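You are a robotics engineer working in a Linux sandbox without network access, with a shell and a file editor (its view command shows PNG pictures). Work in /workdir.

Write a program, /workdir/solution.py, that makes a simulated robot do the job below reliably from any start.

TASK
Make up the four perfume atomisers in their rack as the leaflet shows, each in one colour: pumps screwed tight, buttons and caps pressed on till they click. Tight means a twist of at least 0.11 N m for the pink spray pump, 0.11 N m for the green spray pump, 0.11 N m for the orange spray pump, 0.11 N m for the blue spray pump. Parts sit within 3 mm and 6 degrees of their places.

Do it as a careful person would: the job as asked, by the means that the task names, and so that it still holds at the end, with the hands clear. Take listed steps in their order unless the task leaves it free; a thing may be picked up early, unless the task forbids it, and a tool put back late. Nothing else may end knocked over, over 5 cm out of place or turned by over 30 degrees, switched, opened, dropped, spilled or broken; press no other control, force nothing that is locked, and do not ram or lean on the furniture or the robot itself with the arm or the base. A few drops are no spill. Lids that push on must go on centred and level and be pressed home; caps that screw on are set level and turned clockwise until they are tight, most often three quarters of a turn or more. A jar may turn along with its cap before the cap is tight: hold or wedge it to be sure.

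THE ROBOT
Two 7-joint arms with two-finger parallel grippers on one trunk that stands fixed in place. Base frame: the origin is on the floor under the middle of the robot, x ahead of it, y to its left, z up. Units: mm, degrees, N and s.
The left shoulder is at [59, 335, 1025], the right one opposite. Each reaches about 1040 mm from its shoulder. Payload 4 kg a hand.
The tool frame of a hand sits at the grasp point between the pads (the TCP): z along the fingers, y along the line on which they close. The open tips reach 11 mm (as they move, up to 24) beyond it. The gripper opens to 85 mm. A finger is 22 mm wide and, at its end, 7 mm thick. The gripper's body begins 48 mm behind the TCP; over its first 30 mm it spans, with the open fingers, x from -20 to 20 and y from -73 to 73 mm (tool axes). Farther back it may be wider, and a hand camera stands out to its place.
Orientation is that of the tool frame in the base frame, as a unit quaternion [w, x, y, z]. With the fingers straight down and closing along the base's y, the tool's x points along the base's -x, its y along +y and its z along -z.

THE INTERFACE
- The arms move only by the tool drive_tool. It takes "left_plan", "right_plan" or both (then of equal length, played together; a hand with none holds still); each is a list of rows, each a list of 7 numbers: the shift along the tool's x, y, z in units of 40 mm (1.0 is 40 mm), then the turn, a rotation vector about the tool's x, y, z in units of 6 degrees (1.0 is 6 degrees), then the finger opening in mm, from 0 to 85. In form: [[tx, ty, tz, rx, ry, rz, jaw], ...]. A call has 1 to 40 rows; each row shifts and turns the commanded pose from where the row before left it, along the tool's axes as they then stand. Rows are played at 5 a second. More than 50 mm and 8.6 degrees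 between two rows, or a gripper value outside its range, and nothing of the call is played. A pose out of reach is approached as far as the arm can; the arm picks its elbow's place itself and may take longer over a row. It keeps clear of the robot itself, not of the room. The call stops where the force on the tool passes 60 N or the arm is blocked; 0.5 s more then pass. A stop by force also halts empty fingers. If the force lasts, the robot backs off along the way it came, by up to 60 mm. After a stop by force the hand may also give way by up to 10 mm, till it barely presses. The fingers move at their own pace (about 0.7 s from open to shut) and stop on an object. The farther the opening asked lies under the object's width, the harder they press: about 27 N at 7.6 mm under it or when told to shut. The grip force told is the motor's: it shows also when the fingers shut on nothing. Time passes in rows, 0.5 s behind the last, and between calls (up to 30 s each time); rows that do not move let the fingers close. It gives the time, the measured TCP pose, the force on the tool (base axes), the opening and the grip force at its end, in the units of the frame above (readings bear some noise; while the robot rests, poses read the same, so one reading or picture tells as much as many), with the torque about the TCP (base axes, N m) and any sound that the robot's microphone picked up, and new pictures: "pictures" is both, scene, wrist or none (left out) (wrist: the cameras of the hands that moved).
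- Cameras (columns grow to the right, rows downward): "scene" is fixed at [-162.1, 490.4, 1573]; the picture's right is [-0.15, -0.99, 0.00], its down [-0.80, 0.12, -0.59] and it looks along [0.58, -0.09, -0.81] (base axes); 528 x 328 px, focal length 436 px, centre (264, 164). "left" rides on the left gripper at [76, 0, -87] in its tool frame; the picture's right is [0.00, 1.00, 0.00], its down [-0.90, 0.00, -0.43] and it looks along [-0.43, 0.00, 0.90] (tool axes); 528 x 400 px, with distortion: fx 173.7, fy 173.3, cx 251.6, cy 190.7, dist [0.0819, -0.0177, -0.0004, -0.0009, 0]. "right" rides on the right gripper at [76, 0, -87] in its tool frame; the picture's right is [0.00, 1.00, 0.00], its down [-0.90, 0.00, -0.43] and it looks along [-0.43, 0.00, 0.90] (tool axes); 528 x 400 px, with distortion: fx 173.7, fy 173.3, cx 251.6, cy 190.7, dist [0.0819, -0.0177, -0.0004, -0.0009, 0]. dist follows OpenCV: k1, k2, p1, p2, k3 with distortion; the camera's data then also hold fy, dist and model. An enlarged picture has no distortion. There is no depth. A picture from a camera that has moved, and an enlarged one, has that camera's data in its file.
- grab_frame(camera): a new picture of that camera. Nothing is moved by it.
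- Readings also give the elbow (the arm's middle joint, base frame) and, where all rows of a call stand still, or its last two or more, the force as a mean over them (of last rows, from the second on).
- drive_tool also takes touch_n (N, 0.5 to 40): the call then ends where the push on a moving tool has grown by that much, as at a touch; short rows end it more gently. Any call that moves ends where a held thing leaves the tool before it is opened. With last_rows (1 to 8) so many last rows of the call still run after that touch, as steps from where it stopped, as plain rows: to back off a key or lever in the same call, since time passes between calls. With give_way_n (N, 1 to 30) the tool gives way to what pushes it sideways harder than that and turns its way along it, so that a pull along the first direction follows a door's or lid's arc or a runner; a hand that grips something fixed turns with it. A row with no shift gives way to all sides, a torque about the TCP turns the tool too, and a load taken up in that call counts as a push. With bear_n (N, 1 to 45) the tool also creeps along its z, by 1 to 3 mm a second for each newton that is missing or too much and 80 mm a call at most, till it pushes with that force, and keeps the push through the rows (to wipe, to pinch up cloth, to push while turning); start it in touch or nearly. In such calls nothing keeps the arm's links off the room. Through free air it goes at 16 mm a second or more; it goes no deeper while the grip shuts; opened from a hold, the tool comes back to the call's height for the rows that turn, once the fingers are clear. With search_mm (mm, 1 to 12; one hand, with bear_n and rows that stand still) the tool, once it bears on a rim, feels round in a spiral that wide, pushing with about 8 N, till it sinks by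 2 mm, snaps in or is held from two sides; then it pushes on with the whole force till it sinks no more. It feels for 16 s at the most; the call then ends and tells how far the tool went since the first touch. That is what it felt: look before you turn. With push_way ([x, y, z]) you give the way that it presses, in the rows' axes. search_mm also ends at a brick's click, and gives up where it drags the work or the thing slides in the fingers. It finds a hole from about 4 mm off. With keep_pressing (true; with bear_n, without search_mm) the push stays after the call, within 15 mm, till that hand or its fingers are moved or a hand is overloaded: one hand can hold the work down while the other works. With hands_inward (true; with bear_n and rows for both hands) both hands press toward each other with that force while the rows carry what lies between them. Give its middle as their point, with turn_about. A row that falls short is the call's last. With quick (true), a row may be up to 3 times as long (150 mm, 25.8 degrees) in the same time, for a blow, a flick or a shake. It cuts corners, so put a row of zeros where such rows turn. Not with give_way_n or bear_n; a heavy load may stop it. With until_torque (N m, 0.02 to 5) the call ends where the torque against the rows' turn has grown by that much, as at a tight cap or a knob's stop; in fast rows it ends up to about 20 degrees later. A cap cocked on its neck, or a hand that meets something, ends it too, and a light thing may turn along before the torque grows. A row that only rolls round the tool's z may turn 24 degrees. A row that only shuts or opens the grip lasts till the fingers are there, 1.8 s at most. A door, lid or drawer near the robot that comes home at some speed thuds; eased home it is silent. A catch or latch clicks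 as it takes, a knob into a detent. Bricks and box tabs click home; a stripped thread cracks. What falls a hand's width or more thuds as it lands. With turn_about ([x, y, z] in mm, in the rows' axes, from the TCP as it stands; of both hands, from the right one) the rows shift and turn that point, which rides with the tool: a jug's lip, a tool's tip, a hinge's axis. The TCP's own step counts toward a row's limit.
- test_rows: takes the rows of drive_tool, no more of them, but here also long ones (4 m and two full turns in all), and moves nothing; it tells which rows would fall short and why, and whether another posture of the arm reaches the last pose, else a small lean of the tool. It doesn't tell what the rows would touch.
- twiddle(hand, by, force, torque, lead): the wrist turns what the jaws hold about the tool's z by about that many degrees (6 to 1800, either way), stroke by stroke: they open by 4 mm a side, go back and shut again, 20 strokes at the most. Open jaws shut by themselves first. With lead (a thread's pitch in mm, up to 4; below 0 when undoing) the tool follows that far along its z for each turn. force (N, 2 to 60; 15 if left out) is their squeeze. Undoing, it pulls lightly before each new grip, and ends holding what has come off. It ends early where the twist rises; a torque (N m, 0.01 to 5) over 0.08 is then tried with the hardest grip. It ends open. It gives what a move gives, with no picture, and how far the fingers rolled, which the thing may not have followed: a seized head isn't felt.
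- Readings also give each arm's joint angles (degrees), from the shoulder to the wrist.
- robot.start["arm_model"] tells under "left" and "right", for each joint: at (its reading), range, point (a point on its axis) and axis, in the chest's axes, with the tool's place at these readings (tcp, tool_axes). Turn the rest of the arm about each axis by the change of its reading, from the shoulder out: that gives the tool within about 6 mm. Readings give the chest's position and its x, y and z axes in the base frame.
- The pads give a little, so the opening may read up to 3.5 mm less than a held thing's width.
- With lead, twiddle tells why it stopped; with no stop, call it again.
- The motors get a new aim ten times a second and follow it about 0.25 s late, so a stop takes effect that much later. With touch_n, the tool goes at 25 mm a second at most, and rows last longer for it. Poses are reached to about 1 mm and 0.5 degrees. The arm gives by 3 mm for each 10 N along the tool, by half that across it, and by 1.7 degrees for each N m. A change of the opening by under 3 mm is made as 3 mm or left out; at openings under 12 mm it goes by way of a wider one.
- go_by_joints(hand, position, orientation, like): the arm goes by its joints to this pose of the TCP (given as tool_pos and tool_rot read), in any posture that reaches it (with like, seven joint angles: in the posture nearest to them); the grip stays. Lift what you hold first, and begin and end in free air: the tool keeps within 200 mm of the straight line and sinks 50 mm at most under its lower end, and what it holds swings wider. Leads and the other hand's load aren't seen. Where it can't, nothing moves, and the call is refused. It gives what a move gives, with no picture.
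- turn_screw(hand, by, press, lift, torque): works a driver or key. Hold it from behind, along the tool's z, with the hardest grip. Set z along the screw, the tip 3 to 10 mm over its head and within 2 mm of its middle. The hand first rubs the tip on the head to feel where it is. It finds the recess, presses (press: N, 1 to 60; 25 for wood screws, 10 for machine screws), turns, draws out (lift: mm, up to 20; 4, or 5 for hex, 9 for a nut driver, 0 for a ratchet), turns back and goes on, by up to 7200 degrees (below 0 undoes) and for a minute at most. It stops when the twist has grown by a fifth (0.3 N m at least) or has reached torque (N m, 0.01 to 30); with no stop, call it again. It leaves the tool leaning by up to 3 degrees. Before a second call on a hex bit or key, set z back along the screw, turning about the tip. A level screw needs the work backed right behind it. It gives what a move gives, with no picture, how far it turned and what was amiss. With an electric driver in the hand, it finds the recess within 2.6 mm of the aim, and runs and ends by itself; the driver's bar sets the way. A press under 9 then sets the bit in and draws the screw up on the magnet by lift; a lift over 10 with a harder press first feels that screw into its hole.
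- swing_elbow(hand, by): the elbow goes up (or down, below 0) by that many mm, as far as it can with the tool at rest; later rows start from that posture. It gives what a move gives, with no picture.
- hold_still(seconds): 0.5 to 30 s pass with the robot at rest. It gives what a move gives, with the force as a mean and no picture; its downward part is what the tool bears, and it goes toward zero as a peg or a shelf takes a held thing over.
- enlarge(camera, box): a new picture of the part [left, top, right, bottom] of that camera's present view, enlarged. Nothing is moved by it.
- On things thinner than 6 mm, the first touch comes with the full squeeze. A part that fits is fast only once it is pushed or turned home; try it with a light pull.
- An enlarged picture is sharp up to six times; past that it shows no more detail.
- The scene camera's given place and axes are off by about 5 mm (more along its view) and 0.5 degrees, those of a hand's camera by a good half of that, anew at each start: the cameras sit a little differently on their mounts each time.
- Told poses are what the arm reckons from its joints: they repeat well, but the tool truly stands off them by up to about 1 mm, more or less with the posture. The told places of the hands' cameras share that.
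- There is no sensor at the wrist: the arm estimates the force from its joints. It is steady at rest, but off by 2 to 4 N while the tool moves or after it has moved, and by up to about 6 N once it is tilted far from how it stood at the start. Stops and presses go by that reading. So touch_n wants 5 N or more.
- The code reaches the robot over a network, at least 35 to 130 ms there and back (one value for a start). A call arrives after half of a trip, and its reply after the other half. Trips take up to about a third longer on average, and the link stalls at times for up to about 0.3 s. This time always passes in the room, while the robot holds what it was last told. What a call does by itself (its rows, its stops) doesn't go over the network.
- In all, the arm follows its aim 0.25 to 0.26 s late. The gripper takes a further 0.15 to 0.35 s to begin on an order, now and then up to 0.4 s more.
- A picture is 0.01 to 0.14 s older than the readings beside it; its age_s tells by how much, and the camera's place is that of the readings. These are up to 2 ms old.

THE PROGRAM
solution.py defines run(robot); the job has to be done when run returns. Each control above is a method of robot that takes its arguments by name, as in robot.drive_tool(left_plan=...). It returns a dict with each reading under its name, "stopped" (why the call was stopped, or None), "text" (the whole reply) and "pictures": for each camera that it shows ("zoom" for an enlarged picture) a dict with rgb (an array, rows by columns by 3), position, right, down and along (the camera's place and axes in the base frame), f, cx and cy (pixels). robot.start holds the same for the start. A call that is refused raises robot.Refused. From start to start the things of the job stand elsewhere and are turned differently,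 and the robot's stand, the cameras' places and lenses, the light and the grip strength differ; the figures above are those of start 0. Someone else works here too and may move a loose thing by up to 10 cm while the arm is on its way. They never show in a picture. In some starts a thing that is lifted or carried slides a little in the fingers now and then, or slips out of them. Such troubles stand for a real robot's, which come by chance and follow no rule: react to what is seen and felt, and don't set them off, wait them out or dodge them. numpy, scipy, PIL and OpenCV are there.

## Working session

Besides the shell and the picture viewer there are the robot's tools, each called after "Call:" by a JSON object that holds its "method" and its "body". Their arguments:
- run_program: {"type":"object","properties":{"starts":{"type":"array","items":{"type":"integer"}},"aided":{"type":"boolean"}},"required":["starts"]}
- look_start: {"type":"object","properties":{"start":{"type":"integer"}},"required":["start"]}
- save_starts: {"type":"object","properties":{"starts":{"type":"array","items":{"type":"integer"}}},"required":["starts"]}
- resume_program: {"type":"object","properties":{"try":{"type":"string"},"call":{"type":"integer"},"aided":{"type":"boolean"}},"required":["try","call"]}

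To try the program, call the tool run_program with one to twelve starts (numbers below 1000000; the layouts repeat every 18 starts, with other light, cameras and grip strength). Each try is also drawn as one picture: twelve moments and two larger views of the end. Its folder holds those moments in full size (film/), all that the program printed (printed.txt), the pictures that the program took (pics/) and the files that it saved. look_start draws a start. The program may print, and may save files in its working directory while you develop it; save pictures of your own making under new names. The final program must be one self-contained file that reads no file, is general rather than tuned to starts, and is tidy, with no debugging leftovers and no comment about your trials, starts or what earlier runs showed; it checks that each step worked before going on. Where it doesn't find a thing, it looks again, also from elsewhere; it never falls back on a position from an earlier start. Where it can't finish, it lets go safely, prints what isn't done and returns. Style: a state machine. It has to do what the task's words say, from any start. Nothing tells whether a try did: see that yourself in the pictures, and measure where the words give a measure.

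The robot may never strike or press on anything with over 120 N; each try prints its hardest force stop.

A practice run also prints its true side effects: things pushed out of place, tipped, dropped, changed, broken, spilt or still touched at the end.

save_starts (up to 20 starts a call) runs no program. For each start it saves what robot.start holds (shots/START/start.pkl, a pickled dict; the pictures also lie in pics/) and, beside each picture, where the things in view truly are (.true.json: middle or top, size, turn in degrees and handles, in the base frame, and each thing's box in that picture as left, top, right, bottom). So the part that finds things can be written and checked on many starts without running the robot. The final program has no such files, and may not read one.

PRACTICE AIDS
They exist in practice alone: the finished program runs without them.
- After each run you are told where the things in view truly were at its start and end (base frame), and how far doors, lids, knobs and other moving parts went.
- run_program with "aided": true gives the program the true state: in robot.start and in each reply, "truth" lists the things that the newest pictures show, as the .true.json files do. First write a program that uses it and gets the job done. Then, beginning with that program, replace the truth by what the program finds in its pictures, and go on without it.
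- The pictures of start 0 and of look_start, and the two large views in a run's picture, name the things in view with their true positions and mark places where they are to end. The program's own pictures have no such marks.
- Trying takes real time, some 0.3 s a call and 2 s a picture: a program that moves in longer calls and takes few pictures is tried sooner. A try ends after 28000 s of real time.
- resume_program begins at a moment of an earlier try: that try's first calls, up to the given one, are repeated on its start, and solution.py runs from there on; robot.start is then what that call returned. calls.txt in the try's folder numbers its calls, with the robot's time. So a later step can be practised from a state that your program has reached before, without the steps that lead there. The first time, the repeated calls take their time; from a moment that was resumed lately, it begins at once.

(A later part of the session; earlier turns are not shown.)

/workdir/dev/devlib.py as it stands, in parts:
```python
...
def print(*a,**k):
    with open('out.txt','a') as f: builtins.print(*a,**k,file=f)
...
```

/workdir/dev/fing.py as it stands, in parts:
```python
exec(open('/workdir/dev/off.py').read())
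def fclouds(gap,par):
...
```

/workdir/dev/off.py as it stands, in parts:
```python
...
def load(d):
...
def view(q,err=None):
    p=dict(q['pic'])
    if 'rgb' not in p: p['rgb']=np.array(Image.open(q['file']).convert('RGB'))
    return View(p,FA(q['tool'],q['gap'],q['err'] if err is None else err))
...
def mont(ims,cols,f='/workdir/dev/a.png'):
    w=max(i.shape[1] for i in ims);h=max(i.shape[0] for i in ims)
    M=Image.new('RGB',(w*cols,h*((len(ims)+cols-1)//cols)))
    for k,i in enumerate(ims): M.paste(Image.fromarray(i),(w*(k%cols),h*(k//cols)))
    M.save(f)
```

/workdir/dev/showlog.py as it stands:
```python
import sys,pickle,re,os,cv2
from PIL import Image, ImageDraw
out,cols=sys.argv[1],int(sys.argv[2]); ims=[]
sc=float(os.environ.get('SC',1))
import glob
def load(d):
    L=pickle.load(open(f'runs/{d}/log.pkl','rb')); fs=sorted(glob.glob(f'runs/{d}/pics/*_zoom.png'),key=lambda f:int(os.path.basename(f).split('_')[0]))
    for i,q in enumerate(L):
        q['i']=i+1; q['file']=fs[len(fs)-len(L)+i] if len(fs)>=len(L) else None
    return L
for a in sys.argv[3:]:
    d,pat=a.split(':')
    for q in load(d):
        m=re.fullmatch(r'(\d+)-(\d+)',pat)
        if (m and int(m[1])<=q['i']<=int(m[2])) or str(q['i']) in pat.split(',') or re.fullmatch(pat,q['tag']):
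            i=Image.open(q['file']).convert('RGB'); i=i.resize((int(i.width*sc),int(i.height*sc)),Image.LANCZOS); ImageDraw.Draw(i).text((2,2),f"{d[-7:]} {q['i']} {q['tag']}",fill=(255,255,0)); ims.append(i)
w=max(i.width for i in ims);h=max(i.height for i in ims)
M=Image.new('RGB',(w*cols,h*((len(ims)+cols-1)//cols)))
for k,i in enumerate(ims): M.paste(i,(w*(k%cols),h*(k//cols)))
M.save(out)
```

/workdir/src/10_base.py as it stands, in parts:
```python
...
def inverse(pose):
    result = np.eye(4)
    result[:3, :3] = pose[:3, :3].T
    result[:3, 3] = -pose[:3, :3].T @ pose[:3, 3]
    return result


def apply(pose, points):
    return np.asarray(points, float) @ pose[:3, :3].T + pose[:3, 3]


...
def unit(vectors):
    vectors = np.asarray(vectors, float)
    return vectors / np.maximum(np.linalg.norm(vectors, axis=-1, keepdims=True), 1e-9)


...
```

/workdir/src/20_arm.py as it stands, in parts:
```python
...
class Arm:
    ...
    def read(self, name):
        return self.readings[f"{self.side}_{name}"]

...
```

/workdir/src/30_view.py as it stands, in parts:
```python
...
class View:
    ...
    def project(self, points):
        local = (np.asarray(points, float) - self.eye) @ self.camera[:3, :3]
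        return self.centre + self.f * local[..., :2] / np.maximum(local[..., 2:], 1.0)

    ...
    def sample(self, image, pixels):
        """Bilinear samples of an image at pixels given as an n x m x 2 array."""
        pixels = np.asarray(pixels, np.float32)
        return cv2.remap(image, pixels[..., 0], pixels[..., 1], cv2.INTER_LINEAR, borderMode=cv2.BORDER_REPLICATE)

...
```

```bash
cd /workdir && tail -6 runs/014_start9/out.txt | cut -c1-260; SC=0.75 python3 dev/showlog.py dev/a.png 4 '014_start8:.*button.*|.*cap|leaf.*'
```

```text
cam [-0.55 -0.38 -1.39]
  #7 drive l n11 t=16.1 p [305.6 746.1 900.2] e [-0.17 -0.01  0.21] F [ 0.9 -3.3  1.3] T [ 0.48 -0.06  0.1 ] g 85.1 0.1 q [-51  22  12 114 -12  25  12]  
  #8 hold_ l n0 t=17.2 p [305.  745.9 900.4] e [-0.77 -0.21  0.41] F [-0.4 -1.9  0.9] T [ 0.29 -0.1  -0.08] g 85.1 0.1 q [-51  22  12 114 -12  25  12] {'seconds': 0.5} 
  #9 drive l n3 t=18.5 p [308.1 747.2 826.5] e [2.3  1.04 8.22] F [ 1.5 -2.7 14.5] T [-0.08 -0.78  0.31] g 86.4 2.3 q [-58  31   4 118 -17  11  17]  
  #10 hold_ l n0 t=19.7 p [305.7 747.2 822.6] e [-0.1   1.04  4.32] F [-0.1 -1.3  9.4] T [ 0.13 -0.46  0.21] g 86.4 1.2 q [-58  31   4 118 -17  11  17] {'seconds': 0.5} 
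  #11 drive l n1 t=20.5 p [307.1 746.8 822.8] e [1.26 0.66 4.55] F [-1.2 -2.8 15.6] T [-0.08 -0.62  0.07] g 86.0 0.1 q [-57  31   4 119 -16  10  16]  
```

View /workdir/dev/a.png

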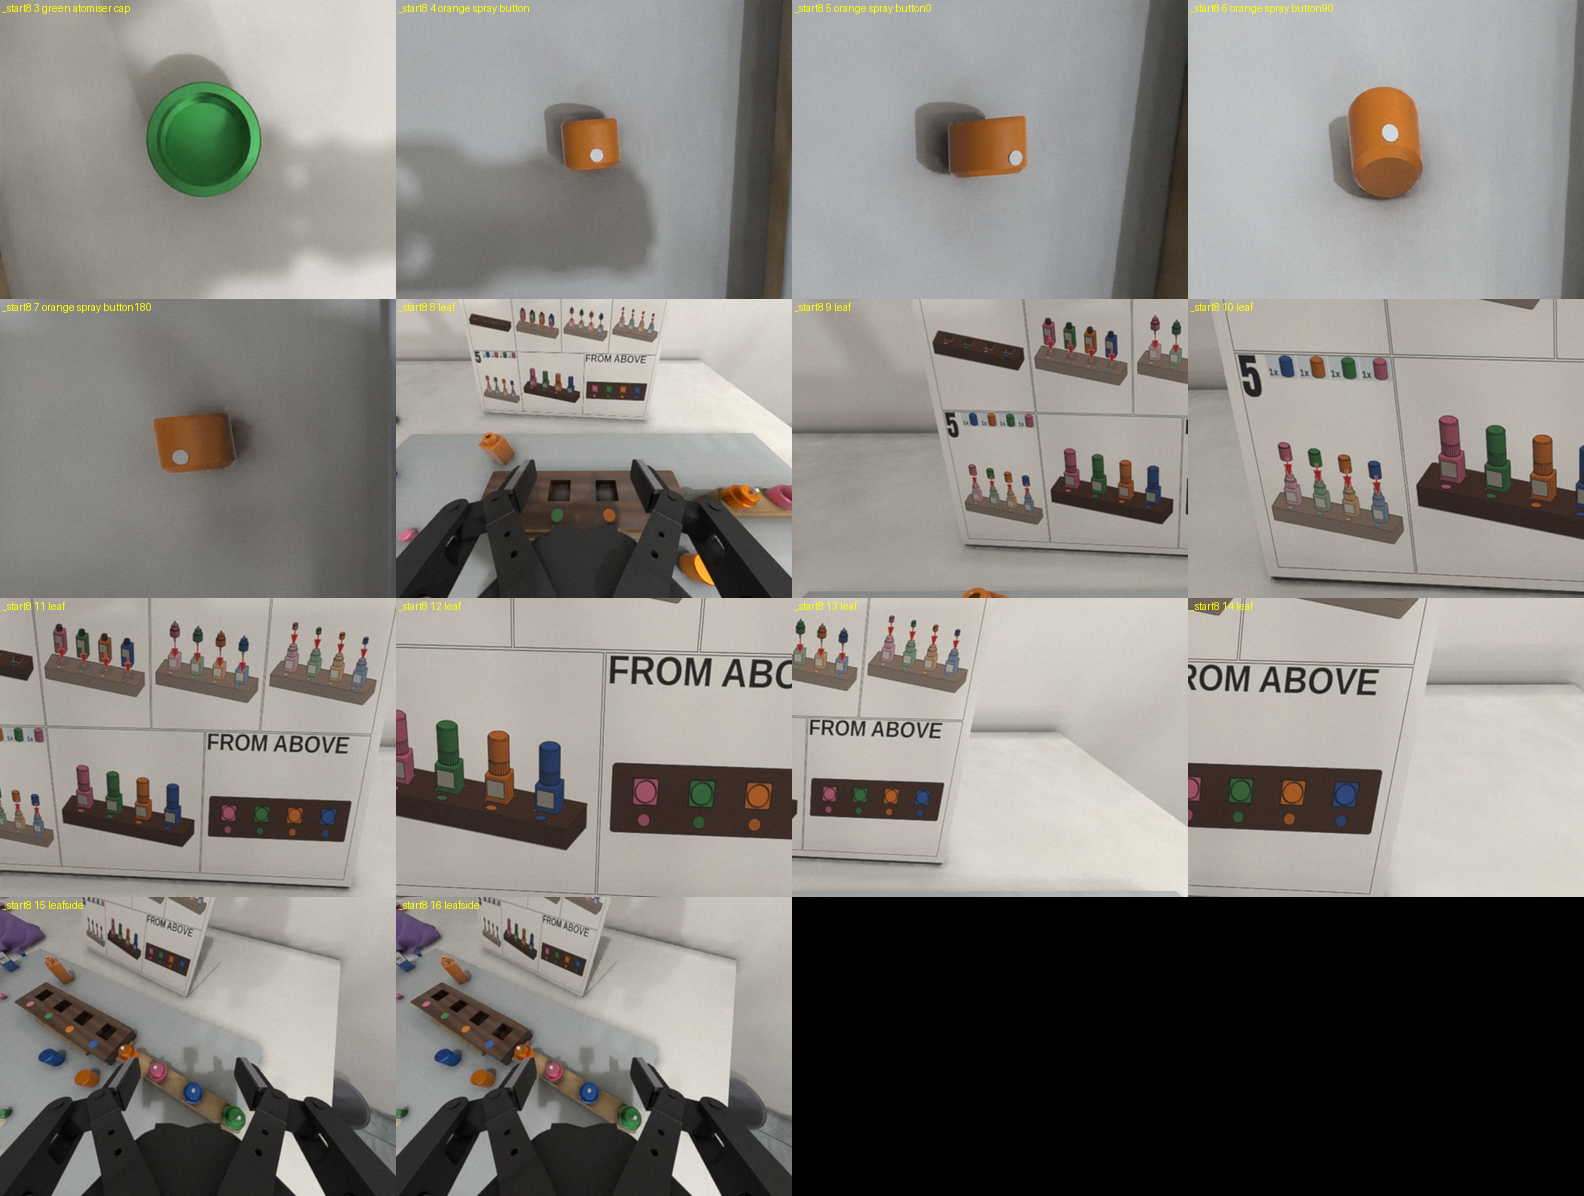

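```bash
cd /workdir && cat > dev/hand.py <<'E'
exec(open('/workdir/dev/off.py').read())
L=load('014_start8'); ims=[]
for q in L:
    if 'other' in q:
        v=view(q); T=q['other']; side=abs(T[:3,1]@unit(v.eye-T[:3,3]))>abs(T[:3,0]@unit(v.eye-T[:3,3]))
        k=1.6; A,Z=np.meshgrid(np.arange(-130,130,1/k),np.arange(-340,40,1/k))
        P=np.stack([A,0*A,Z],-1) if side else np.stack([0*A,A,Z],-1)
        im=v.sample(v.rgb,v.project(apply(T,P))); im=np.ascontiguousarray((255*(np.clip(im,0,255)/255)**.55).astype(np.uint8))
        for a in range(-120,130,40): cv2.line(im,(int((a+130)*k),0),(int((a+130)*k),999),(255,255,0)); cv2.putText(im,str(a),(int((a+130)*k),10),0,.35,(255,0,0))
        for z in range(-320,40,40): cv2.line(im,(0,int((z+340)*k)),(999,int((z+340)*k)),(255,255,0)); cv2.putText(im,str(z),(0,int((z+340)*k)),0,.35,(255,0,0))
        cv2.putText(im,q['tag']+(' x' if side else ' y'),(150,600),0,.5,(255,0,0)); ims.append(im); print(q['i'],apply(inverse(T),v.eye))
q=L[10]; im=np.array(Image.open(q['file']).convert('RGB'))[10:140,340:510]
mont([ims[0],ims[1],ims[2],ims[3],cv2.resize(im,None,fx=2.4,fy=2.4,interpolation=cv2.INTER_CUBIC)][0:5][:1]+ims[2:4]+[cv2.resize(im,None,fx=2.4,fy=2.4,interpolation=cv2.INTER_CUBIC)],4)
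E
python3 dev/hand.py
```

```text
17 [ -40.   -388.12 -133.26]
18 [ -39.9  -388.12 -133.26]
19 [ 388.86  -39.28 -131.11]
20 [ 388.86  -39.28 -131.11]
21 [-302.32 -247.76 -129.79]
22 [-302.32 -247.76 -129.79]
```

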